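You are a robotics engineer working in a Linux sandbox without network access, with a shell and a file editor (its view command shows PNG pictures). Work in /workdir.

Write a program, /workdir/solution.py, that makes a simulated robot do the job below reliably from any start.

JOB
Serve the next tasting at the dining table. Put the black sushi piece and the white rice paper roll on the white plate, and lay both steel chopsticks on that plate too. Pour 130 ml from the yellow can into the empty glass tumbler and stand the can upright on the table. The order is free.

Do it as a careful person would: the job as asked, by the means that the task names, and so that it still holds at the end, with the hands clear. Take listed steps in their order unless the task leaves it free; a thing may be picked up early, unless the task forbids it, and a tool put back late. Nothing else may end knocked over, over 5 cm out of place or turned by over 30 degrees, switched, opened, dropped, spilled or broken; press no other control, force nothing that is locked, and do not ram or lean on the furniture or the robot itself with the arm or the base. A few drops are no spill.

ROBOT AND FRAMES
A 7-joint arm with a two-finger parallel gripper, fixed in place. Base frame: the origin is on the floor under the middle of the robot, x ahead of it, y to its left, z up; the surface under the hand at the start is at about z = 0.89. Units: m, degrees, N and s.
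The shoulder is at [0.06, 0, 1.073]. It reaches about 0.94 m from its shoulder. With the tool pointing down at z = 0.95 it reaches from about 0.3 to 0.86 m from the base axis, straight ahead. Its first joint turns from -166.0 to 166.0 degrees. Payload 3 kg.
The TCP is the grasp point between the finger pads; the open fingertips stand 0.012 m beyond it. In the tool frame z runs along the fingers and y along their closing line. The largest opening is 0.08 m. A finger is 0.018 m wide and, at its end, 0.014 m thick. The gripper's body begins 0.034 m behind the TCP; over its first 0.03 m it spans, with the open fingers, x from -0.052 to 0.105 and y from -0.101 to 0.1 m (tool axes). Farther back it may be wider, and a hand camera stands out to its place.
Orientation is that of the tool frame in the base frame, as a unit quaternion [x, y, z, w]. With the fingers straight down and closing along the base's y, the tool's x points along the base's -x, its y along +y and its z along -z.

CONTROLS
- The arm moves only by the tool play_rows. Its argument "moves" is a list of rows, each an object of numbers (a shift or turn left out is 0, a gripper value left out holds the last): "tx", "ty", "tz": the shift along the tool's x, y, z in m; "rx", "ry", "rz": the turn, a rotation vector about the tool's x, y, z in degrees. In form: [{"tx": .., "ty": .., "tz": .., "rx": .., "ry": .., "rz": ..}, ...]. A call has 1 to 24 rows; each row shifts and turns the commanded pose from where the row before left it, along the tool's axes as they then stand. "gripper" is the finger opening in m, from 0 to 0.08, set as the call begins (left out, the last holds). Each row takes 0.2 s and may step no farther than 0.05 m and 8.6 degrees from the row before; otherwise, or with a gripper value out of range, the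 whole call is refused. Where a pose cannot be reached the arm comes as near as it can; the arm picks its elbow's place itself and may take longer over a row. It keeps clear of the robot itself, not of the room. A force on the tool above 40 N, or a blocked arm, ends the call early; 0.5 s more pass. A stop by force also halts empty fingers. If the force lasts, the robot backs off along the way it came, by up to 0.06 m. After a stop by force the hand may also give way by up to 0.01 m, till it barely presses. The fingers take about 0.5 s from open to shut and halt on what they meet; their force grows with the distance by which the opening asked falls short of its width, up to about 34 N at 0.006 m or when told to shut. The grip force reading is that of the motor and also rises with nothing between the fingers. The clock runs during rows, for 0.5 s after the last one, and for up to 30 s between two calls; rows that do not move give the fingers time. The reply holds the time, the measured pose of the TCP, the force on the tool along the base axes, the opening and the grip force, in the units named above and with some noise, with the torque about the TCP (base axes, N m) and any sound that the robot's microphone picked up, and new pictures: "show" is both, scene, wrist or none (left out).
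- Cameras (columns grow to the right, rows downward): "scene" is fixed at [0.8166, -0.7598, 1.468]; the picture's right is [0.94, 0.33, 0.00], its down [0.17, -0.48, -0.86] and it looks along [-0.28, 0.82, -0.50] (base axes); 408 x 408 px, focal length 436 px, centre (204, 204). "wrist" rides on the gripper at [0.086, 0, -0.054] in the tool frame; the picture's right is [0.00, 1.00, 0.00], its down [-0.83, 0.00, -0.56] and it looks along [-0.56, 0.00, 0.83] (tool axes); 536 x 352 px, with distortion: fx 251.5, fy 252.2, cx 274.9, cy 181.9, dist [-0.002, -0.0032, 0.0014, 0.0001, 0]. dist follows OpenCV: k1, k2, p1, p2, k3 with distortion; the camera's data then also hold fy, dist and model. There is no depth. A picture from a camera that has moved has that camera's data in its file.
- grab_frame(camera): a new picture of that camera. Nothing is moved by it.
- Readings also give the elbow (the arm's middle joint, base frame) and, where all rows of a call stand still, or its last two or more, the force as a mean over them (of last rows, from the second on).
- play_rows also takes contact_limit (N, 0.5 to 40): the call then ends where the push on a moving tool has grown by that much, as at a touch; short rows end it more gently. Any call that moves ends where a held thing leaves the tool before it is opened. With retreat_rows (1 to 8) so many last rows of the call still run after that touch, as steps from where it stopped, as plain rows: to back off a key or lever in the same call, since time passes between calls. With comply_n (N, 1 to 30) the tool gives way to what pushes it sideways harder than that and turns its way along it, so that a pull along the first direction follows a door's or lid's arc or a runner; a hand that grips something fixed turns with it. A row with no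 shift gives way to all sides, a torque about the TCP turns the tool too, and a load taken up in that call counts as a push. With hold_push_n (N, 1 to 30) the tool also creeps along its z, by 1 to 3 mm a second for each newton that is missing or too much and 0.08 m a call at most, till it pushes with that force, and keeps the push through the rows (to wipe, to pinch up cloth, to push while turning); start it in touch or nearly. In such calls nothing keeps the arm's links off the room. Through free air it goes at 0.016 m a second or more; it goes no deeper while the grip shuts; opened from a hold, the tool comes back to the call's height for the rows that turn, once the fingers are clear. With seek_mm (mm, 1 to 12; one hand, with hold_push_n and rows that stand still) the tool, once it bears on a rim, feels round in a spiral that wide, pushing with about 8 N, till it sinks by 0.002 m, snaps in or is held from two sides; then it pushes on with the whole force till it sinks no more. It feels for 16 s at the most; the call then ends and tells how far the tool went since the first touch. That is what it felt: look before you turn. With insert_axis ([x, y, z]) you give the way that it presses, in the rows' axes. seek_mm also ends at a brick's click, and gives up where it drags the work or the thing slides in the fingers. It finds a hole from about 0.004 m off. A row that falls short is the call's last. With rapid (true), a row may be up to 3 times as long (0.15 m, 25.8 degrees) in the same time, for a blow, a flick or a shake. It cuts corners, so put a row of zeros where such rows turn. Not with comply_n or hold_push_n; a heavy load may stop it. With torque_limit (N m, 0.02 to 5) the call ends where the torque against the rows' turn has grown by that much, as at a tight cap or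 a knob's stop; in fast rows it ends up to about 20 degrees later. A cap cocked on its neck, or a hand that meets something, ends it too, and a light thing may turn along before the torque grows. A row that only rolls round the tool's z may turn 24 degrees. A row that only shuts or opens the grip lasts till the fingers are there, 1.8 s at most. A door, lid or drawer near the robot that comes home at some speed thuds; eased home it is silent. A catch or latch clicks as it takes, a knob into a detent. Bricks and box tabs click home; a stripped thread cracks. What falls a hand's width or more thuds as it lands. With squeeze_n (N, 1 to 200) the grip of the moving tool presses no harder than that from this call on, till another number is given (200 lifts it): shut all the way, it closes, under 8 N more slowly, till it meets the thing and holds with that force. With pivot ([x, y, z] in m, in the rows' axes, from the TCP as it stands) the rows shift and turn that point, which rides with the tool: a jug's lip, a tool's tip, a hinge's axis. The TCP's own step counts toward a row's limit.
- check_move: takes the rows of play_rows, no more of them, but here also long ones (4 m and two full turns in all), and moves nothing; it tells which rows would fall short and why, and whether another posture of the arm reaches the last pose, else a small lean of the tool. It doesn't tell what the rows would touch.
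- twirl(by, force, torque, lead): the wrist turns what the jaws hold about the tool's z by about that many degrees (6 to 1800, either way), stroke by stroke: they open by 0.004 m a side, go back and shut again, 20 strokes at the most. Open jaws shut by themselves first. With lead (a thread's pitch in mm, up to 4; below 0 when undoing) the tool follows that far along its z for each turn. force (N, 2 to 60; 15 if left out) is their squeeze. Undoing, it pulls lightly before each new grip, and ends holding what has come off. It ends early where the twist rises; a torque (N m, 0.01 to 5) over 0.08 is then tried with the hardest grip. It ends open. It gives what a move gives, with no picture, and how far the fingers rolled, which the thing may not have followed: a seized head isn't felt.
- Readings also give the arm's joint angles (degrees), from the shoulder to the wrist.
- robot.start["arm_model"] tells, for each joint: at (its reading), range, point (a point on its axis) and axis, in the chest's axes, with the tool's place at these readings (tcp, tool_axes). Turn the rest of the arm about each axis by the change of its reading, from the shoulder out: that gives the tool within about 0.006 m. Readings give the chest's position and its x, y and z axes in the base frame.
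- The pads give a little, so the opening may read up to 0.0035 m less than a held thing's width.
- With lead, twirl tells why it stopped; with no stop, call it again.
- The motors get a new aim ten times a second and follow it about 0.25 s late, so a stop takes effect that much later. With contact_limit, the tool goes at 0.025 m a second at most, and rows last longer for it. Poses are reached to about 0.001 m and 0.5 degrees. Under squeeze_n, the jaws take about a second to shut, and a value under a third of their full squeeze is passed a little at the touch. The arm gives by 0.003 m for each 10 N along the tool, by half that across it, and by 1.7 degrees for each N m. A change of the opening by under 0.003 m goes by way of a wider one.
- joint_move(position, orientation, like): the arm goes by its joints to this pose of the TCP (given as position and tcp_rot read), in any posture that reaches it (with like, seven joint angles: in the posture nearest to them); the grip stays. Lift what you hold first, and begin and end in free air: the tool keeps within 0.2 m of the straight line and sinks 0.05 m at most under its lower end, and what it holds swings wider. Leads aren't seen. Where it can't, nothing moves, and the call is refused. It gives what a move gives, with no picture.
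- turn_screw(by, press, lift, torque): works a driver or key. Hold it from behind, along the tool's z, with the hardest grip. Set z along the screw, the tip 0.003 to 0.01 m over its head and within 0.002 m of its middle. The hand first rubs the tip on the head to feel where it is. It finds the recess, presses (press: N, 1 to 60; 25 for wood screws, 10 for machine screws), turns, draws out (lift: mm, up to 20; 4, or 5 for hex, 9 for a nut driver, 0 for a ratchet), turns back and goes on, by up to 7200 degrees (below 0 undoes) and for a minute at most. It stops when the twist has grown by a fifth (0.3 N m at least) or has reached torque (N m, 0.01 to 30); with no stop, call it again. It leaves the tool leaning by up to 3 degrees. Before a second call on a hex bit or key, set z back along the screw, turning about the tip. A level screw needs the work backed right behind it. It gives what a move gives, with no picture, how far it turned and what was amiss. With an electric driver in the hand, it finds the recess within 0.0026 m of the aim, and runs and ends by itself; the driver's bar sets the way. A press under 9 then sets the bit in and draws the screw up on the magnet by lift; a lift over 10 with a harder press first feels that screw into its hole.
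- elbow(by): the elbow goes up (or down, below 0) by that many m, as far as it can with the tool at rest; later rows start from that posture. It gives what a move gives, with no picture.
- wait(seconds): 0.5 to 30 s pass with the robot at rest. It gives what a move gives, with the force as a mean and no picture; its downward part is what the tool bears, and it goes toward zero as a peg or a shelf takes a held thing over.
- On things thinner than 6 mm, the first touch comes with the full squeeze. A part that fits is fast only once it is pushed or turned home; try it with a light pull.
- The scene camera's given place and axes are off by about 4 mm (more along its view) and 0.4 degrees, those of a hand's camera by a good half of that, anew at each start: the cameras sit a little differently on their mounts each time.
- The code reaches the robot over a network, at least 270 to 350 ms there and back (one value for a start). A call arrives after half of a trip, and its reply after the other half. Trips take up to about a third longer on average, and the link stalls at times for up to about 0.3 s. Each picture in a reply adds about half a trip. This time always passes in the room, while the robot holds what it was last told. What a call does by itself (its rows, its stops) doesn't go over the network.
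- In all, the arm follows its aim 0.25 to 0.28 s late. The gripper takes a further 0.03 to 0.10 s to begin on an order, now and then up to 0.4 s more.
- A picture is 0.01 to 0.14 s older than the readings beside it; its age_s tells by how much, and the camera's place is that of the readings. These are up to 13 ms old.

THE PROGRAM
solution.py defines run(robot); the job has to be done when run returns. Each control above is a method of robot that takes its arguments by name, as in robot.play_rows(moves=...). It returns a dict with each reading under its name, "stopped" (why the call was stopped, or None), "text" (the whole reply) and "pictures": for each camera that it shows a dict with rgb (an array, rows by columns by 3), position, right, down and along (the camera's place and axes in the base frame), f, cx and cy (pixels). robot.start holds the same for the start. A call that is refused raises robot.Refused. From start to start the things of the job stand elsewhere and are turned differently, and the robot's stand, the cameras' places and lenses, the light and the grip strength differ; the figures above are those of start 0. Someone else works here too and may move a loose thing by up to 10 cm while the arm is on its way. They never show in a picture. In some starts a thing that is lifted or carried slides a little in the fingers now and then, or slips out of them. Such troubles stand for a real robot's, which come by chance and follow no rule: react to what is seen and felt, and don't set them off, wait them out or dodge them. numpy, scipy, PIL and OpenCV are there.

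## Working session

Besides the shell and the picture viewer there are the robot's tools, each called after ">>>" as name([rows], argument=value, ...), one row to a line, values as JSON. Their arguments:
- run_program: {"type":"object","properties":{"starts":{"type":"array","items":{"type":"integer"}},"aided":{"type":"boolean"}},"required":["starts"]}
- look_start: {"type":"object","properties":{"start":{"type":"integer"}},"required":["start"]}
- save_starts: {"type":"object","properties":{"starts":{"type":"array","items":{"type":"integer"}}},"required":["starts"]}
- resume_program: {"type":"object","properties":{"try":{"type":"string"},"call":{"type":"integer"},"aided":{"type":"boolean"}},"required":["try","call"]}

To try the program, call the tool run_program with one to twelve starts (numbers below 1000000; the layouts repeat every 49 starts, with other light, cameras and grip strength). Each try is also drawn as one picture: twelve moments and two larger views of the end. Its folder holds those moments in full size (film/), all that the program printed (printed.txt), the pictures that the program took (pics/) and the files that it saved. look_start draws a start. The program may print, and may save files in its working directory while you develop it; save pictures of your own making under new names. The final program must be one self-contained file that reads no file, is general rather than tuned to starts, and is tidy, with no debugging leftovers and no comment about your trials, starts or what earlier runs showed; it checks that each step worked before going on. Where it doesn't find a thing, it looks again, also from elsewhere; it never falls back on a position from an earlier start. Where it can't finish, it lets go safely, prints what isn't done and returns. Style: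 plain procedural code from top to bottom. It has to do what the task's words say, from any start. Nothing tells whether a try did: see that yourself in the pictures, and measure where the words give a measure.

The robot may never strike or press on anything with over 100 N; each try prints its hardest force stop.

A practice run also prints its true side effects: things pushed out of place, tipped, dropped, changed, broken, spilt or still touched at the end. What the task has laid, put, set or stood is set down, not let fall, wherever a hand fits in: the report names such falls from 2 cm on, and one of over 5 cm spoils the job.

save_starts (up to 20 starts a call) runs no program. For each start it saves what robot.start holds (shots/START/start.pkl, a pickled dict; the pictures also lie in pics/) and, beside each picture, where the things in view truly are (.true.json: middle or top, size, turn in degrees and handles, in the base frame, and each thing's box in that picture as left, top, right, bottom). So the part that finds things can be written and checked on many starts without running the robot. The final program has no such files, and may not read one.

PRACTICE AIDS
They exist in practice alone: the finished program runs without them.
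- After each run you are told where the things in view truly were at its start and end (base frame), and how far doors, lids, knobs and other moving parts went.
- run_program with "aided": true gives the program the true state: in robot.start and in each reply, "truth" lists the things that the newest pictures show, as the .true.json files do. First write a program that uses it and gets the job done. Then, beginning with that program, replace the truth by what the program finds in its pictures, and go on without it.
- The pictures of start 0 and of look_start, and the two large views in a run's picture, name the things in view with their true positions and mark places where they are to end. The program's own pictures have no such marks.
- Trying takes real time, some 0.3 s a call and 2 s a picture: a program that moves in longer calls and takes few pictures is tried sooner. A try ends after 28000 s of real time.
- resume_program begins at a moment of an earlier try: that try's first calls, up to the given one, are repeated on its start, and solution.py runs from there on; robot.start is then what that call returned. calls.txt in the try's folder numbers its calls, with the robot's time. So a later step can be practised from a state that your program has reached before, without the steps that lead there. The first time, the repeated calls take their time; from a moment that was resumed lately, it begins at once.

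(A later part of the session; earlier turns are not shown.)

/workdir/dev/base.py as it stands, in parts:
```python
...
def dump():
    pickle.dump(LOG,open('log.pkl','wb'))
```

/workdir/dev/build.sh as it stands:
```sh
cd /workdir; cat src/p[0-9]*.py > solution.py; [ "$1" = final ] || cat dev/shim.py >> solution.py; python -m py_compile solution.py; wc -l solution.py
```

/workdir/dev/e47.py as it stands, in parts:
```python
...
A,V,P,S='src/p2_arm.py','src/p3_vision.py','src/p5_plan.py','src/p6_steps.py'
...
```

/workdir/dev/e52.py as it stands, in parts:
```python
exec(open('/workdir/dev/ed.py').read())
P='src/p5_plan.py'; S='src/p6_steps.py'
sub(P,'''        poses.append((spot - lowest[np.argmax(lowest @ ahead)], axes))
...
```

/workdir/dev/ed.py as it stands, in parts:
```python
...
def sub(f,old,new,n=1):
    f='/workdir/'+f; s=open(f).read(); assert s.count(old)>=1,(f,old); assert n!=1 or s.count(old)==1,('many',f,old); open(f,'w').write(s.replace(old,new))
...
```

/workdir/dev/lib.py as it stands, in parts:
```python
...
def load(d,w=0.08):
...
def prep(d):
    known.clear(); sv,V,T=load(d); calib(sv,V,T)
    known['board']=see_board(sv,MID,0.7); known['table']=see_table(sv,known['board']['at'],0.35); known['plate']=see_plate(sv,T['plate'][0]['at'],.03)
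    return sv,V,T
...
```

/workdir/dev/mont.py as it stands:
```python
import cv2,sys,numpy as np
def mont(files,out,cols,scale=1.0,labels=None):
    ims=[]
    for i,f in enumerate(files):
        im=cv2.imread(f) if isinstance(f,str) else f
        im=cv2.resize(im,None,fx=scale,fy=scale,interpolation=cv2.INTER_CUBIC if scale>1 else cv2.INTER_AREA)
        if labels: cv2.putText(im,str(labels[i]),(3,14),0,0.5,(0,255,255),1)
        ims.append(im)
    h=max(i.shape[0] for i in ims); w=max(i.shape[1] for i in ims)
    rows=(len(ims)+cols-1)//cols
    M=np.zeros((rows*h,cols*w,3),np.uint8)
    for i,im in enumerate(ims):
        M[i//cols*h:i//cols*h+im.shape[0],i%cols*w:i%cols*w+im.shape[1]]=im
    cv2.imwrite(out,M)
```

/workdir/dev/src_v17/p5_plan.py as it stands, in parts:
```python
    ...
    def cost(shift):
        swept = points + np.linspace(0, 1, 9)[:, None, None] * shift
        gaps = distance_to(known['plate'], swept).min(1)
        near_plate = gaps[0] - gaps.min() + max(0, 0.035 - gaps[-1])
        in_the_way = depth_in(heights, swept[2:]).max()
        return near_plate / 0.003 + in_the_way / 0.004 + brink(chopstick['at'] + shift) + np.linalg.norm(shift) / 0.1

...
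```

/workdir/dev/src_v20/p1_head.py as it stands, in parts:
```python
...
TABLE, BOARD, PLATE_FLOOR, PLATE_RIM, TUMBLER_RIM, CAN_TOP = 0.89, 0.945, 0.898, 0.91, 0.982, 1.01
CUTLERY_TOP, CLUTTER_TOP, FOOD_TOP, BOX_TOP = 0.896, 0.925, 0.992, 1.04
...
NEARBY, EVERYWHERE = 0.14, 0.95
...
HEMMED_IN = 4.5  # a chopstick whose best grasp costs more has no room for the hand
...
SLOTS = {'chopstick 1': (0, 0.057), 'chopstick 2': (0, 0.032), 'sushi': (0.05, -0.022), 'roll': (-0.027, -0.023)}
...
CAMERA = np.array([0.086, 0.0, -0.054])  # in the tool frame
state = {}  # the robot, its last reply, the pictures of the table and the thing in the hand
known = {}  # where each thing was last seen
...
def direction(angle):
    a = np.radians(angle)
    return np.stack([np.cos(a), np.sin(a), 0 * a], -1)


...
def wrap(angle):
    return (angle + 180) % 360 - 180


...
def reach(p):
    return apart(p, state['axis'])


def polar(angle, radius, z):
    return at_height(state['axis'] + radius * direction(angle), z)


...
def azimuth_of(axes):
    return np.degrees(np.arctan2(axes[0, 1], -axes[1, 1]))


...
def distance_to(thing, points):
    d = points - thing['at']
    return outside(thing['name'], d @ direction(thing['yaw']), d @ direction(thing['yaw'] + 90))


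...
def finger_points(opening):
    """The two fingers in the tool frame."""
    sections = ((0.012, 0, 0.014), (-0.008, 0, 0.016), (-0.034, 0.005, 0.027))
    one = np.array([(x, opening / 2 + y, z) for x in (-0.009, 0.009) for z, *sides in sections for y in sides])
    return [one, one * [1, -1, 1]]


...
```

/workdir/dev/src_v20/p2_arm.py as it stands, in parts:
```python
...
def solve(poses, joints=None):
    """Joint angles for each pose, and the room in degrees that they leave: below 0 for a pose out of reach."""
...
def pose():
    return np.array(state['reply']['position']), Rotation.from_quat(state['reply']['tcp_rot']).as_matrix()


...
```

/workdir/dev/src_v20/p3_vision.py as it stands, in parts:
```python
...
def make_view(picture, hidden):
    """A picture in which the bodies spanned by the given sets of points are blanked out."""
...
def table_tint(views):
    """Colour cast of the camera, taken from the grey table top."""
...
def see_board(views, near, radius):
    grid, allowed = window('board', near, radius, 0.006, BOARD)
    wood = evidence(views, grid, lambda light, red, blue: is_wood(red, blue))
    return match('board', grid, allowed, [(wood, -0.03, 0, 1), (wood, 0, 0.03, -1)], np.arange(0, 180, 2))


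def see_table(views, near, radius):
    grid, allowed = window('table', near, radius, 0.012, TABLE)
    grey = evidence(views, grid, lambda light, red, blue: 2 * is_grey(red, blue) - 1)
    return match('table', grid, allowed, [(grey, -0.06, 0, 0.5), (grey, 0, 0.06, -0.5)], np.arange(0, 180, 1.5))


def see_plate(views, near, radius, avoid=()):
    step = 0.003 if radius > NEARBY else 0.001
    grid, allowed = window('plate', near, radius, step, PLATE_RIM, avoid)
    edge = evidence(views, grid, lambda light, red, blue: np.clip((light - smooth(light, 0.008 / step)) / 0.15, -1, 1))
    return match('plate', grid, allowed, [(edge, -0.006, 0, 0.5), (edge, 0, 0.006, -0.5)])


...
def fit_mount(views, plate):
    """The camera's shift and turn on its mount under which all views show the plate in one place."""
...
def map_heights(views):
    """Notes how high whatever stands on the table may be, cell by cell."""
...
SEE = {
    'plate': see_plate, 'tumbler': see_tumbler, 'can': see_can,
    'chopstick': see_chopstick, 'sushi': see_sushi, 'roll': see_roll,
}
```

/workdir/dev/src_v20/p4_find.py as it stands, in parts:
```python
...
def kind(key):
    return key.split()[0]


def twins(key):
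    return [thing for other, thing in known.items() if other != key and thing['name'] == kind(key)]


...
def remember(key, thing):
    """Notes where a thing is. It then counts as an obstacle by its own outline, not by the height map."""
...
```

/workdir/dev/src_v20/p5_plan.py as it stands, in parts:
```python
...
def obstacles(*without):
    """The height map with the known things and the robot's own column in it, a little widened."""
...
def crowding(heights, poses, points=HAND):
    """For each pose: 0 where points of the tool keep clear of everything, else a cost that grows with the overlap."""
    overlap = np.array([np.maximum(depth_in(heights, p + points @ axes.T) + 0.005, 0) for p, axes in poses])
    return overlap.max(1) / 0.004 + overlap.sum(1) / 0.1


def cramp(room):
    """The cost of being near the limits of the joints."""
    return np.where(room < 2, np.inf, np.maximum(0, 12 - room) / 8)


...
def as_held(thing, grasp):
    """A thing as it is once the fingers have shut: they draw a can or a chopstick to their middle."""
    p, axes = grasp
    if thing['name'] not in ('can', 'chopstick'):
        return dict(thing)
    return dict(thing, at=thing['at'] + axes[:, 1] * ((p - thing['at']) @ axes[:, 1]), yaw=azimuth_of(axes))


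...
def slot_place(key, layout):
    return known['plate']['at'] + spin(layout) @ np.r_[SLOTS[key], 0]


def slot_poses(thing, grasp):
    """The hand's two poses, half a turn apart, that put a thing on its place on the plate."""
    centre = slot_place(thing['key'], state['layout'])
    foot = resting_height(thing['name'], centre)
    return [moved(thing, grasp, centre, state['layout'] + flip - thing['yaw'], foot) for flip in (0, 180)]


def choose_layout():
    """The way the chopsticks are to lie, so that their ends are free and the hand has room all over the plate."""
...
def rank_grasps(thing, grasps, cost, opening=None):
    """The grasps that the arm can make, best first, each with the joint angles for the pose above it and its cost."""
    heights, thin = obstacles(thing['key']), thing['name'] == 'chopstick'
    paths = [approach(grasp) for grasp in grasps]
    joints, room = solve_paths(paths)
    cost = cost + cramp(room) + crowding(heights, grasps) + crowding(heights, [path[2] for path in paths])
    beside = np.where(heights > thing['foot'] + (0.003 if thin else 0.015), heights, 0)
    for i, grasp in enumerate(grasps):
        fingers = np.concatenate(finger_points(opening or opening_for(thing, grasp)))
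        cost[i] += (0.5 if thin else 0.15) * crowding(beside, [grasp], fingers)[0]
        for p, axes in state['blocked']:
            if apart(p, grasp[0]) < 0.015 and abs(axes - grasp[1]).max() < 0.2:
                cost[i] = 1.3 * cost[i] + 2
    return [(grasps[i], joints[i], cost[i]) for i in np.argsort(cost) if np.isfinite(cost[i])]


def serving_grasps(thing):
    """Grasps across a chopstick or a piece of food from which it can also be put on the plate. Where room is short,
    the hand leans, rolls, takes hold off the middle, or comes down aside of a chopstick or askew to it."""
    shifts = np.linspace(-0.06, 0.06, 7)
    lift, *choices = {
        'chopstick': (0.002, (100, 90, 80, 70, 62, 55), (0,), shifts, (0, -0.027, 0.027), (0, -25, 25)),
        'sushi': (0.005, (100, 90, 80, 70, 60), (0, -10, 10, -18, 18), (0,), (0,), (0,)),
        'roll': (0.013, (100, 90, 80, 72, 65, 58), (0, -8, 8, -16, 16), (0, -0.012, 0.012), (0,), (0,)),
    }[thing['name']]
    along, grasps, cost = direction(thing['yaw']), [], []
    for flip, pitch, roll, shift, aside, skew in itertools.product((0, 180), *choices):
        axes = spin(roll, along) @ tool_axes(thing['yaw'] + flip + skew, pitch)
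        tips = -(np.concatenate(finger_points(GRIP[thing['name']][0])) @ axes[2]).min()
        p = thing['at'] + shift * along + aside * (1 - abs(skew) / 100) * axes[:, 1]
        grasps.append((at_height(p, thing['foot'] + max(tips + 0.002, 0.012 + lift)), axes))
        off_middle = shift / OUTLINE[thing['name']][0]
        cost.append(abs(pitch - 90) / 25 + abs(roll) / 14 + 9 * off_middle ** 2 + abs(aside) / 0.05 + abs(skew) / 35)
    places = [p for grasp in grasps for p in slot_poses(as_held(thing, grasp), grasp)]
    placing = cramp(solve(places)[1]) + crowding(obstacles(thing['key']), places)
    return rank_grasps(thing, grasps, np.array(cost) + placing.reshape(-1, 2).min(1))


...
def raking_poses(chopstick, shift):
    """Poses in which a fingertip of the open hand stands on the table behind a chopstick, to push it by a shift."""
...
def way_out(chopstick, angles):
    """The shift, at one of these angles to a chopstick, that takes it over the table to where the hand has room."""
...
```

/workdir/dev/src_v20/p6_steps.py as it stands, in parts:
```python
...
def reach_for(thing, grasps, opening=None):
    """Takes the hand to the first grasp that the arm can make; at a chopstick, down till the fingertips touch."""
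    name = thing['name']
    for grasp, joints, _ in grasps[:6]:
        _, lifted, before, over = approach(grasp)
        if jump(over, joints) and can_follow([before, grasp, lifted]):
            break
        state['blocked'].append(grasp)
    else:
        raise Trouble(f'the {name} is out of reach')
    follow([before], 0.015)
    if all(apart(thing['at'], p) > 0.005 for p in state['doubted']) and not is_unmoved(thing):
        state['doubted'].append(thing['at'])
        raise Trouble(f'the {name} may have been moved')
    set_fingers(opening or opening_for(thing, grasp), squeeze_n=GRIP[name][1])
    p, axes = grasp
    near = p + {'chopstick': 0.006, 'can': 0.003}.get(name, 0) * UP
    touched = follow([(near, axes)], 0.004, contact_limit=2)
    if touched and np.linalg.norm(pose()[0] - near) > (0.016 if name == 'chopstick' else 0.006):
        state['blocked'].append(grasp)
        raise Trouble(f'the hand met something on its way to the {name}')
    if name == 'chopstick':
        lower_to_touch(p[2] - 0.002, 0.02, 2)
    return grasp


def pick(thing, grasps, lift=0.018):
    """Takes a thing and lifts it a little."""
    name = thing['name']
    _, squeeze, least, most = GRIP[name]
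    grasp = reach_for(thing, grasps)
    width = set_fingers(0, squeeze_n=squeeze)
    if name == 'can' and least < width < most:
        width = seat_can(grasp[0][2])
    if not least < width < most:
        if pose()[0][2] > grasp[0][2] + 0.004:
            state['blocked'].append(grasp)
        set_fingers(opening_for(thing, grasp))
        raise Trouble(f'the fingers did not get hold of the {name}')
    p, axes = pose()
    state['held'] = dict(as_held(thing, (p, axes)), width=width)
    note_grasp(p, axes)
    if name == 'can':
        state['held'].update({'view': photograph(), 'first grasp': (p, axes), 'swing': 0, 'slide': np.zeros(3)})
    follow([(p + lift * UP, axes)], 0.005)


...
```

View /workdir/dev/m1.png

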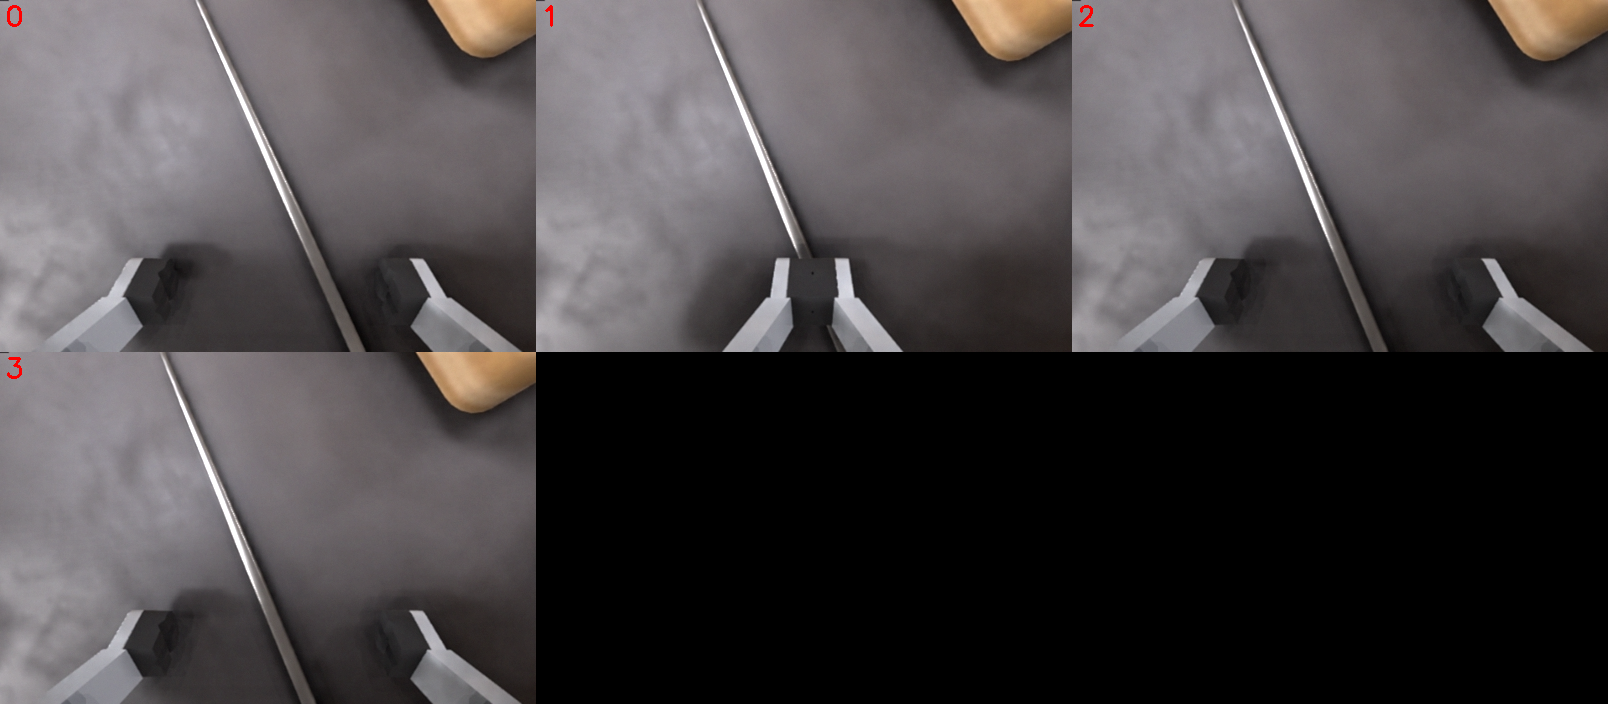

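```bash
cd /workdir; cat > dev/e53.py <<'EOF'
exec(open('/workdir/dev/ed.py').read())
P='src/p5_plan.py'; S='src/p6_steps.py'
sub(P,"    shifts = np.linspace(-0.06, 0.06, 7)\n","    shifts = 0.02 * np.arange(-3, 4)\n")
sub(P,'''        cost.append(abs(pitch - 90) / 25 + abs(roll) / 14 + 9 * off_middle ** 2 + abs(aside) / 0.05 + abs(skew) / 35)
''','''        lean = abs(pitch - 90) / (5 if skew or (aside and shift) else 25)  # leaning tips ride over what lies askew
        cost.append(lean + abs(roll) / 14 + 9 * off_middle ** 2 + abs(aside) / 0.05 + abs(skew) / 35)
''')
sub(S,'''        if pose()[0][2] > grasp[0][2] + 0.004:
''','''        if name == 'chopstick':
''')
EOF
python dev/e53.py; cat dev/t_plan.py | head -40; ls runs/*/log.pkl | wc -l; ls runs/*/log.pkl | sed 's/runs.//; s/.log.pkl//' | tr '\n' ' '; ls shots | tr '\n' ' '
```

```text
exec(open('/workdir/dev/lib.py').read())
ims=[]
for d in dirs(*sys.argv[1:]):
    state.pop('fixed',None)
    sv,V,T=prep(d); t0=time.time(); map_heights(sv)
    for key in ('plate','tumbler','can',*SLOTS):
        remember(key,SEE[kind(key)](sv,known['table']['at'],EVERYWHERE,twins(key)))
    t1=time.time()
    state['layout']=choose_layout()
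    out=[d[-7:],'t %.1f'%(t1-t0),'lay %.0f'%wrap(state['layout']-bearing(known['plate']['at']))]
    for key in SLOTS:
        g=serving_grasps(known[key])
        out.append(f"{key[:2]} r{reach(known[key]['at']):.2f} n{len(g)} "+(f"c{g[0][2]:.1f} p{np.degrees(np.arcsin(-g[0][0][1][2,2])):.0f} s{1000*apart(g[0][0][0],known[key]['at']):.0f}" if g else ''))
    pours=possible_pours(); can=dict(known['can'],opening=0)
    g=can_grasps(can,pours)
    out.append(f"pours {len(pours)} c{pours[0]['cost']:.1f} can r{reach(can['at']):.2f} n{len(g)} "+(f"c{g[0][2]:.1f}" if g else '')+' t %.1f'%(time.time()-t1))
    print(' | '.join(out))
    ims.append(cv2.applyColorMap(g8(obstacles(),0.88,1.05),cv2.COLORMAP_JET))
mont(ims,'/workdir/dev/m1.png',4,1.6,[d[-7:] for d in dirs(*sys.argv[1:])])
40
003_start0 004_start0 005_start1 005_start10 005_start11 005_start13 005_start2 005_start3 005_start4 005_start5 005_start6 005_start7 005_start8 005_start9 006_start0 006_start11 006_start2 006_start3 006_start4 006_start5 006_start6 006_start9 007_start2 007_start21 007_start26 007_start32 007_start4 007_start7 008_start0 008_start12 008_start14 008_start15 008_start16 008_start17 008_start18 008_start19 008_start20 008_start21 008_start22 008_start9 0 1 10 11 12 13 14 15 16 17 18 19 2 20 21 22 23 24 25 26 27 28 29 3 30 31 32 33 34 4 5 6 7 8 9 
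```

```bash
cd /workdir; cat runs/042_start90/pics/005_wrist.json; echo; cat dev/pics.py | head -20; cat > dev/t_all.py <<'EOF'
exec(open('/workdir/dev/lib.py').read())
import json
runs={}
for d in sorted(glob.glob('/workdir/runs/0*_start*')):
    n=int(d.split('/')[-1][:3]); s=int(d.split('start')[-1])
    fs=sorted(glob.glob(d+'/pics/*_wrist.json'))
    if n>=9 and len(fs)>30 and int(os.path.basename(fs[1])[:3])<8: runs[s%49]=(d,fs[1:12])
def scene(lay):
    d,fs=runs[lay]; known.clear(); state.pop('fixed',None); state['mount']=np.zeros(6); V=[]
    for f in fs:
        pic=json.load(open(f)); pic['rgb']=cv2.imread(f[:-4]+'png')[:,:,::-1]; pic['position']=np.array(pic['position'])
        A=np.array([pic['right'],pic['down'],pic['along']]).T; C=np.array([[0,1,0],[-.83,0,-.56],[-.56,0,.83]]).T
        R=A@C.T; p=pic['position']-R@CAMERA
        V.append(make_view(pic,[p+f@R.T for f in finger_points(.08)]))
    sv=V[:8]; state['tint']=table_tint(sv); ahead=polar(0,.4,TABLE); plate=see_plate(sv,ahead,EVERYWHERE)
    state['mount']=fit_mount(V,plate)
    known['plate'],known['board']=plate,see_board(sv,ahead,.8); known['table']=see_table(sv,known['board']['at'],.4); map_heights(sv)
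    for key in ('plate','tumbler','can',*SLOTS): remember(key,SEE[kind(key)](sv,known['table']['at'],EVERYWHERE,twins(key)))
    return d
def cached(lay):
    f=f'/workdir/dev/scenes/{lay}.pkl'
    if not os.path.exists(f):
        d=scene(lay); pickle.dump((d,dict(known),state['fixed'],state['grid']),open(f,'wb'))
    d,k,state['fixed'],state['grid']=pickle.load(open(f,'rb')); known.clear(); known.update(k); return d
if __name__=='__main__' and len(sys.argv)>1 and sys.argv[0].endswith('t_all.py'):
  for lay in sorted(runs)[int(sys.argv[1])::2]:
    d=cached(lay); state['layout']=choose_layout(); out=[f'{lay:2d}']
    for key in ('chopstick 1','chopstick 2'):
        st=known[key]; g=serving_grasps(st); c=g[0][2] if g else np.inf; p,ax=g[0][0] if g else (st['at'],np.eye(3))
        o=f"sc{st['score']:.2f} r{reach(st['at']):.2f} c{c:.1f} p{np.degrees(np.arcsin(-ax[2,2])):.0f} shift{1000*(p-st['at'])@direction(st['yaw']):.0f} aside{1000*(p-st['at'])@direction(st['yaw']+90):.0f} skew{wrap(2*(azimuth_of(ax)-st['yaw']))/2:.0f}"
        if c>HEMMED_IN:
            sh=way_out(st,(-110,-90,-70,70,90,110)); R=raking_poses(st,sh); o+=f" RAKE {R[0][2] if R else np.inf:.1f} {sh[:2]}"
        out.append(o)
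        remember(key,dict(st,at=slot_place(key,state['layout']),yaw=state['layout']))
    print(' | '.join(out),flush=True)
EOF
mkdir -p dev/scenes; for i in 0 1; do OMP_NUM_THREADS=1 timeout 560 python dev/t_all.py $i > dev/o$i.txt 2>&1 & done; wait; sort -n dev/o0.txt dev/o1.txt
```

```text
{"position": [0.0786, 0.5485, 1.4004], "right": [-0.0338, -0.9994, -0.0017], "down": [-0.9994, 0.0338, -0.0012], "along": [0.0013, 0.0017, -1.0], "f": 251.5, "cx": 274.9, "cy": 181.9, "fy": 252.2, "dist": [-0.002, -0.0032, 0.0014, 0.0001, 0], "model": "radial", "age_s": 0.023}
import sys,pickle,cv2,glob
sys.path.insert(0,'/workdir/dev')
from mont import mont
ims=[];lab=[]
for a in sys.argv[3:]:
    d,ns=a.split(':'); D=pickle.load(open(f'/workdir/runs/{d}/dev.pkl','rb'))
    for n in ns.split(','):
        ims.append(D['log'][int(n)]['pic']['rgb'][:,:,::-1].copy()); lab.append(f"{d[-7:]} n{n} t{D['log'][int(n)]['t']:.0f}")
mont(ims,'/workdir/dev/m1.png',int(sys.argv[1]),float(sys.argv[2]),lab)
 8 | sc0.70 r0.54 c0.0 p90 shift0 aside0 skew0 | sc0.67 r0.77 c0.0 p90 shift0 aside0 skew0
11 | sc0.54 r0.56 c0.0 p90 shift0 aside0 skew-0 | sc0.48 r0.71 c0.0 p90 shift0 aside0 skew0
34 | sc0.77 r0.76 c0.0 p90 shift0 aside0 skew0 | sc0.67 r0.50 c0.0 p90 shift0 aside0 skew0
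35 | sc0.80 r0.55 c0.0 p90 shift0 aside0 skew0 | sc0.79 r0.36 c0.1 p90 shift0 aside0 skew-0
36 | sc0.72 r0.42 c0.0 p90 shift0 aside0 skew0 | sc0.61 r0.73 c0.0 p90 shift0 aside0 skew0
37 | sc0.63 r0.70 c0.3 p90 shift20 aside-0 skew0 | sc0.58 r0.56 c0.0 p90 shift0 aside0 skew0
38 | sc0.73 r0.48 c0.4 p90 shift20 aside0 skew-0 | sc0.55 r0.73 c1.3 p90 shift-20 aside27 skew0
39 | sc0.75 r0.75 c0.5 p90 shift0 aside27 skew-0 | sc0.67 r0.59 c0.0 p90 shift0 aside0 skew0
40 | sc0.62 r0.69 c0.0 p90 shift0 aside0 skew-0 | sc0.60 r0.54 c5.3 p90 shift0 aside0 skew0 RAKE 2.3 [ 0.057  -0.0187]
41 | sc0.76 r0.63 c0.0 p90 shift0 aside0 skew0 | sc0.62 r0.71 c5.1 p90 shift40 aside27 skew0 RAKE 0.0 [-0.0463 -0.019 ]
42 | sc0.72 r0.53 c0.8 p80 shift-20 aside0 skew0 | sc0.71 r0.42 c0.5 p80 shift0 aside0 skew0
43 | sc0.65 r0.68 c0.0 p90 shift0 aside0 skew0 | sc0.59 r0.46 c0.0 p90 shift0 aside0 skew0
44 | sc0.64 r0.76 c0.0 p90 shift0 aside0 skew-0 | sc0.60 r0.68 c0.0 p90 shift0 aside0 skew0
45 | sc0.75 r0.53 c0.8 p90 shift-20 aside27 skew0 | sc0.74 r0.48 c0.0 p90 shift0 aside0 skew0
46 | sc0.75 r0.77 c0.0 p90 shift0 aside0 skew0 | sc0.67 r0.58 c0.0 p90 shift0 aside0 skew0
47 | sc0.77 r0.44 c0.8 p80 shift20 aside0 skew0 | sc0.74 r0.75 c0.5 p80 shift0 aside0 skew0
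48 | sc0.76 r0.46 c0.0 p90 shift0 aside0 skew-0 | sc0.67 r0.65 c0.0 p90 shift0 aside0 skew0
```

```bash
cd /workdir; for d in runs/0{16,19,24,29,31}_*; do echo $d $(ls $d/pics 2>/dev/null| wc -l) $(ls $d/pics | sed -n 5p); done | head -20; cat > dev/t_40.py <<'EOF'
exec(open('/workdir/dev/t_all.py').read())
for lay in (40,41):
    cached(lay); state['layout']=choose_layout(); k='chopstick 1'; remember(k,dict(known[k],at=slot_place(k,state['layout']),yaw=state['layout']))
    st=known['chopstick 2']; print(lay,st['at'],st['yaw'],known['plate']['at'],state['layout'])
    for g,j,c in serving_grasps(st)[:5]:
        pl=slot_poses(as_held(st,g),g); print(g[0],round(c,2),crowding(obstacles(st['key']),[g]),cramp(solve(pl)[1]),crowding(obstacles(st['key']),pl))
    if lay==40: cv2.imwrite('dev/m1.png',cv2.resize(g8(obstacles(),0.88,1.05),None,fx=4,fy=4,interpolation=0))
EOF
python dev/t_40.py
```

```text
runs/016_start14 0
runs/016_start19 0
runs/016_start29 0
runs/016_start5 0
runs/016_start7 0
runs/016_start9 0
runs/019_start23 0
runs/019_start24 0
runs/019_start25 0
runs/019_start27 0
runs/019_start28 0
runs/019_start30 0
runs/019_start31 0
runs/019_start33 0
runs/024_start14 0
runs/024_start21 0
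runs/024_start23 0
runs/024_start27 0
runs/024_start76 0
runs/024_start9 0
40 [ 0.3275 -0.464   0.893 ] 91.80000000000001 [ 0.433  -0.1877  0.91  ] 243.29839573830142
[ 0.3275 -0.464   0.904 ] 5.31 [0.] [0. 0.] [0. 0.]
[ 0.3275 -0.464   0.904 ] 5.31 [0.] [0. 0.] [0. 0.]
[ 0.3269 -0.444   0.904 ] 5.58 [0.] [0. 0.] [0. 0.]
[ 0.3281 -0.484   0.904 ] 5.58 [0.] [0. 0.] [0. 0.]
[ 0.3281 -0.484   0.904 ] 5.58 [0.] [0. 0.] [0. 0.]
41 [ 0.7612 -0.0907  0.893 ] 132.3 [0.4808 0.003  0.91  ] 270.4259947370041
[ 0.7143 -0.0793  0.904 ] 5.11 [3.48] [0. 0.] [0. 0.]
[ 0.7143 -0.0793  0.904 ] 5.11 [3.48] [0. 0.] [0. 0.]
[ 0.74   -0.0946  0.904 ] 5.25 [3.72] [0. 0.] [0. 0.]
[ 0.74   -0.0946  0.904 ] 5.25 [3.72] [0. 0.] [0. 0.]
[ 0.7343 -0.0611  0.904 ] 5.53 [4.44] [0. 0.] [0. 0.]ls: cannot access 'runs/016_start14/pics': No such file or directory
ls: cannot access 'runs/016_start19/pics': No such file or directory
ls: cannot access 'runs/016_start29/pics': No such file or directory
ls: cannot access 'runs/016_start5/pics': No such file or directory
ls: cannot access 'runs/016_start7/pics': No such file or directory
ls: cannot access 'runs/016_start9/pics': No such file or directory
ls: cannot access 'runs/019_start23/pics': No such file or directory
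ls: cannot access 'runs/019_start24/pics': No such file or directory
ls: cannot access 'runs/019_start25/pics': No such file or directory
ls: cannot access 'runs/019_start27/pics': No such file or directory
ls: cannot access 'runs/019_start28/pics': No such file or directory
ls: cannot access 'runs/019_start30/pics': No such file or directory
ls: cannot access 'runs/019_start31/pics': No such file or directory
ls: cannot access 'runs/019_start33/pics': No such file or directory
ls: cannot access 'runs/024_start14/pics': No such file or directory
ls: cannot access 'runs/024_start21/pics': No such file or directory
ls: cannot access 'runs/024_start23/pics': No such file or directory
ls: cannot access 'runs/024_start27/pics': No such file or directory
ls: cannot access 'runs/024_start76/pics': No such file or directory
ls: cannot access 'runs/024_start9/pics': No such file or directory
ls: cannot access 'runs/029_start21/pics': No such file or directory
```

View /workdir/dev/m1.png

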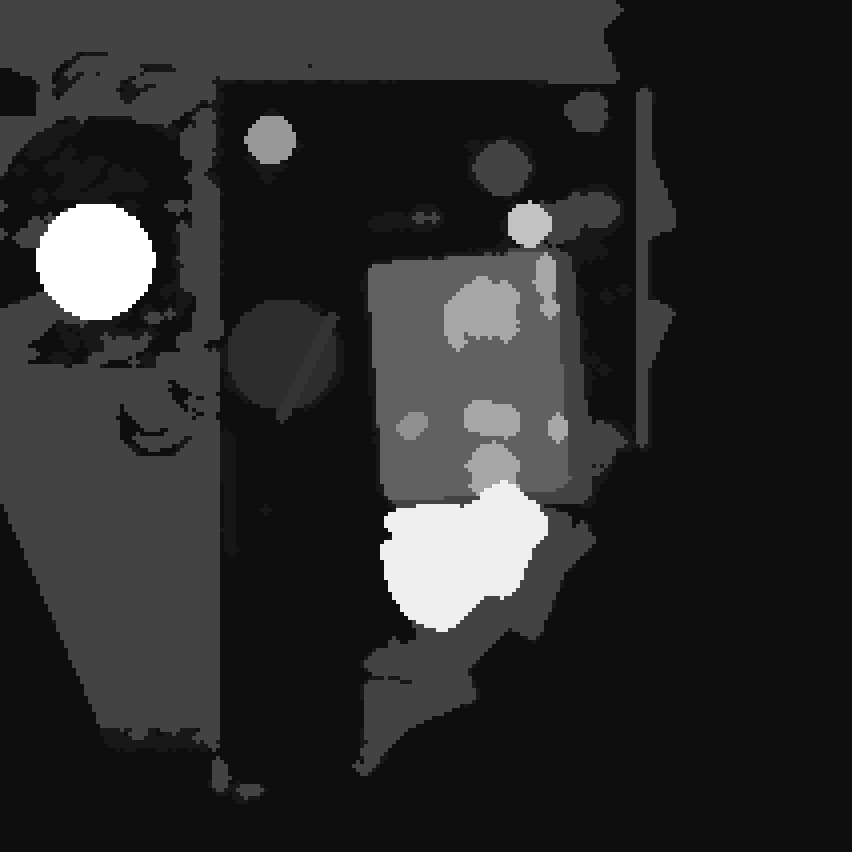

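```bash
cd /workdir; cat > dev/e54.py <<'EOF'
exec(open('/workdir/dev/ed.py').read())
P='src/p5_plan.py'; S='src/p6_steps.py'
sub(P,'''    beside = np.where(heights > thing['foot'] + (0.003 if thin else 0.015), heights, 0)
''','''    floor = np.isclose(heights, CLUTTER_TOP) & (distance_to(known['table'], state['grid']) > -0.03)
    beside = np.where(~floor & (heights > thing['foot'] + (0.003 if thin else 0.015)), heights, 0)
''')
sub('dev/t_all.py','''def scene(lay):
''','''for d in sorted(glob.glob('/workdir/runs/00[5-8]_start*')):
    s=int(d.split('start')[-1])
    if os.path.exists(d+'/log.pkl') and (s not in runs or runs[s][1] is None): runs[s]=(d,None)
def scene(lay):
    if runs[lay][1] is None:
        d=runs[lay][0]; state.pop('fixed',None); sv,V,T=prep(d); map_heights(sv)
        for key in ('plate','tumbler','can',*SLOTS): remember(key,SEE[kind(key)](sv,known['table']['at'],EVERYWHERE,twins(key)))
        return d
''')
EOF
python dev/e54.py; for i in 0 1; do OMP_NUM_THREADS=1 timeout 560 python dev/t_all.py $i > dev/o$i.txt 2>&1 & done; wait; sort -n dev/o0.txt dev/o1.txt
```

```text
 0 | sc0.65 r0.60 c0.0 p90 shift0 aside0 skew0 | sc0.56 r0.70 c0.0 p90 shift0 aside0 skew0
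 1 | sc0.75 r0.75 c0.3 p90 shift-20 aside0 skew0 | sc0.72 r0.74 c0.3 p90 shift-20 aside-0 skew0
 2 | sc0.00 r1.05 cinf p-90 shift0 aside0 skew0 RAKE inf [ 0.   -0.14] | sc0.00 r1.05 cinf p-90 shift0 aside0 skew0 RAKE inf [ 0.0479 -0.1316]
 3 | sc0.00 r1.05 cinf p-90 shift0 aside0 skew0 RAKE inf [ 0.   -0.14] | sc0.00 r1.05 cinf p-90 shift0 aside0 skew0 RAKE inf [ 0.0479 -0.1316]
 4 | sc0.00 r1.05 cinf p-90 shift0 aside0 skew0 RAKE inf [ 0.   -0.14] | sc0.00 r1.05 cinf p-90 shift0 aside0 skew0 RAKE inf [ 0.0479 -0.1316]
 5 | sc0.00 r1.05 cinf p-90 shift0 aside0 skew0 RAKE inf [ 0.   -0.14] | sc0.00 r1.05 cinf p-90 shift0 aside0 skew0 RAKE inf [ 0.0479 -0.1316]
 6 | sc0.00 r1.05 cinf p-90 shift0 aside0 skew0 RAKE inf [ 0.   -0.14] | sc0.00 r1.05 cinf p-90 shift0 aside0 skew0 RAKE inf [ 0.0479 -0.1316]
 7 | sc0.00 r1.05 cinf p-90 shift0 aside0 skew0 RAKE inf [ 0.   -0.14] | sc0.00 r1.05 cinf p-90 shift0 aside0 skew0 RAKE inf [ 0.0479 -0.1316]
 8 | sc0.70 r0.54 c0.0 p90 shift0 aside0 skew0 | sc0.67 r0.77 c0.0 p90 shift0 aside0 skew0
 9 | sc0.73 r0.59 c0.0 p90 shift0 aside0 skew0 | sc0.62 r0.88 c6.9 p62 shift-9 aside18 skew25 RAKE 0.5 [-0.0873 -0.0221]
10 | sc0.72 r0.55 c0.0 p90 shift0 aside0 skew0 | sc0.70 r0.68 c0.0 p90 shift0 aside0 skew0
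11 | sc0.54 r0.56 c0.0 p90 shift0 aside0 skew-0 | sc0.48 r0.71 c0.0 p90 shift0 aside0 skew0
12 | sc0.67 r0.47 c0.0 p90 shift0 aside0 skew0 | sc0.54 r0.62 c0.0 p90 shift0 aside0 skew0
13 | sc0.80 r0.67 c0.4 p90 shift-20 aside0 skew-0 | sc0.61 r0.86 c0.7 p80 shift20 aside0 skew0
14 | sc0.74 r0.53 c0.8 p70 shift0 aside0 skew0 | sc0.70 r0.48 c2.4 p62 shift0 aside27 skew0
15 | sc0.77 r0.73 c0.0 p90 shift0 aside0 skew0 | sc0.70 r0.52 c0.0 p90 shift0 aside0 skew0
16 | sc0.71 r0.51 c0.4 p80 shift0 aside0 skew0 | sc0.67 r0.58 c0.7 p80 shift-20 aside0 skew0
17 | sc0.66 r0.79 c0.0 p90 shift0 aside0 skew0 | sc0.65 r0.56 c0.3 p90 shift20 aside0 skew0
18 | sc0.62 r0.58 c0.0 p90 shift0 aside0 skew0 | sc0.60 r0.48 c0.0 p90 shift0 aside0 skew0
19 | sc0.72 r0.51 c0.0 p90 shift0 aside0 skew-0 | sc0.62 r0.72 c0.5 p90 shift-0 aside27 skew0
20 | sc0.69 r0.66 c0.0 p90 shift0 aside0 skew0 | sc0.61 r0.52 c0.0 p90 shift0 aside0 skew-0
21 | sc0.61 r0.57 c0.0 p90 shift0 aside0 skew0 | sc0.54 r0.72 c0.0 p90 shift0 aside0 skew0
22 | sc0.71 r0.59 c0.0 p90 shift0 aside0 skew0 | sc0.45 r0.77 c0.0 p90 shift0 aside0 skew0
26 | sc0.00 r1.05 cinf p-90 shift0 aside0 skew0 RAKE inf [ 0.   -0.14] | sc0.00 r1.05 cinf p-90 shift0 aside0 skew0 RAKE inf [ 0.0479 -0.1316]
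32 | sc0.00 r1.05 cinf p-90 shift0 aside0 skew0 RAKE inf [ 0.   -0.14] | sc0.00 r1.05 cinf p-90 shift0 aside0 skew0 RAKE inf [ 0.0479 -0.1316]
34 | sc0.77 r0.76 c0.0 p90 shift0 aside0 skew0 | sc0.67 r0.50 c0.0 p90 shift0 aside0 skew0
35 | sc0.80 r0.55 c0.0 p90 shift0 aside0 skew0 | sc0.79 r0.36 c0.1 p90 shift0 aside0 skew-0
36 | sc0.72 r0.42 c0.0 p90 shift0 aside0 skew0 | sc0.61 r0.73 c0.0 p90 shift0 aside0 skew0
37 | sc0.63 r0.70 c0.3 p90 shift20 aside-0 skew0 | sc0.58 r0.56 c0.0 p90 shift0 aside0 skew0
38 | sc0.73 r0.48 c0.4 p90 shift20 aside0 skew-0 | sc0.55 r0.73 c1.3 p90 shift-20 aside27 skew0
39 | sc0.75 r0.75 c0.5 p90 shift0 aside27 skew-0 | sc0.67 r0.59 c0.0 p90 shift0 aside0 skew0
40 | sc0.62 r0.69 c0.0 p90 shift0 aside0 skew-0 | sc0.60 r0.54 c0.0 p90 shift0 aside0 skew0
41 | sc0.76 r0.63 c0.0 p90 shift0 aside0 skew0 | sc0.62 r0.71 c5.1 p90 shift40 aside27 skew0 RAKE 0.0 [-0.0463 -0.019 ]
42 | sc0.72 r0.53 c0.8 p80 shift-20 aside0 skew0 | sc0.71 r0.42 c0.5 p80 shift0 aside0 skew0
43 | sc0.65 r0.68 c0.0 p90 shift0 aside0 skew0 | sc0.59 r0.46 c0.0 p90 shift0 aside0 skew0
44 | sc0.64 r0.76 c0.0 p90 shift0 aside0 skew-0 | sc0.60 r0.68 c0.0 p90 shift0 aside0 skew0
45 | sc0.75 r0.53 c0.8 p90 shift-20 aside27 skew0 | sc0.74 r0.48 c0.0 p90 shift0 aside0 skew0
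46 | sc0.75 r0.77 c0.0 p90 shift0 aside0 skew0 | sc0.67 r0.58 c0.0 p90 shift0 aside0 skew0
47 | sc0.77 r0.44 c0.8 p80 shift20 aside0 skew0 | sc0.74 r0.75 c0.5 p80 shift0 aside0 skew0
48 | sc0.76 r0.46 c0.0 p90 shift0 aside0 skew-0 | sc0.67 r0.65 c0.0 p90 shift0 aside0 skew0
```

```bash
cd /workdir; cp -r src dev/src_v21; bash dev/build.sh final; cp solution.py dev/final_v3.py; awk 'length>120' solution.py; diff dev/final_v2.py solution.py; df -h /workdir | tail -1
```

```text
1520 solution.py
930c930,931
<     beside = np.where(heights > thing['foot'] + (0.003 if thin else 0.015), heights, 0)
---
>     floor = np.isclose(heights, CLUTTER_TOP) & (distance_to(known['table'], state['grid']) > -0.03)
>     beside = np.where(~floor & (heights > thing['foot'] + (0.003 if thin else 0.015)), heights, 0)
943c944
<     shifts = np.linspace(-0.06, 0.06, 7)
---
>     shifts = 0.02 * np.arange(-3, 4)
956c957,958
<         cost.append(abs(pitch - 90) / 25 + abs(roll) / 14 + 9 * off_middle ** 2 + abs(aside) / 0.05 + abs(skew) / 35)
---
>         lean = abs(pitch - 90) / (5 if skew or (aside and shift) else 25)  # leaning tips ride over what lies askew
>         cost.append(lean + abs(roll) / 14 + 9 * off_middle ** 2 + abs(aside) / 0.05 + abs(skew) / 35)
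1215c1217
<         if pose()[0][2] > grasp[0][2] + 0.004:
---
>         if name == 'chopstick':
/dev/vda        252G  2.8G   79G   4% /
```

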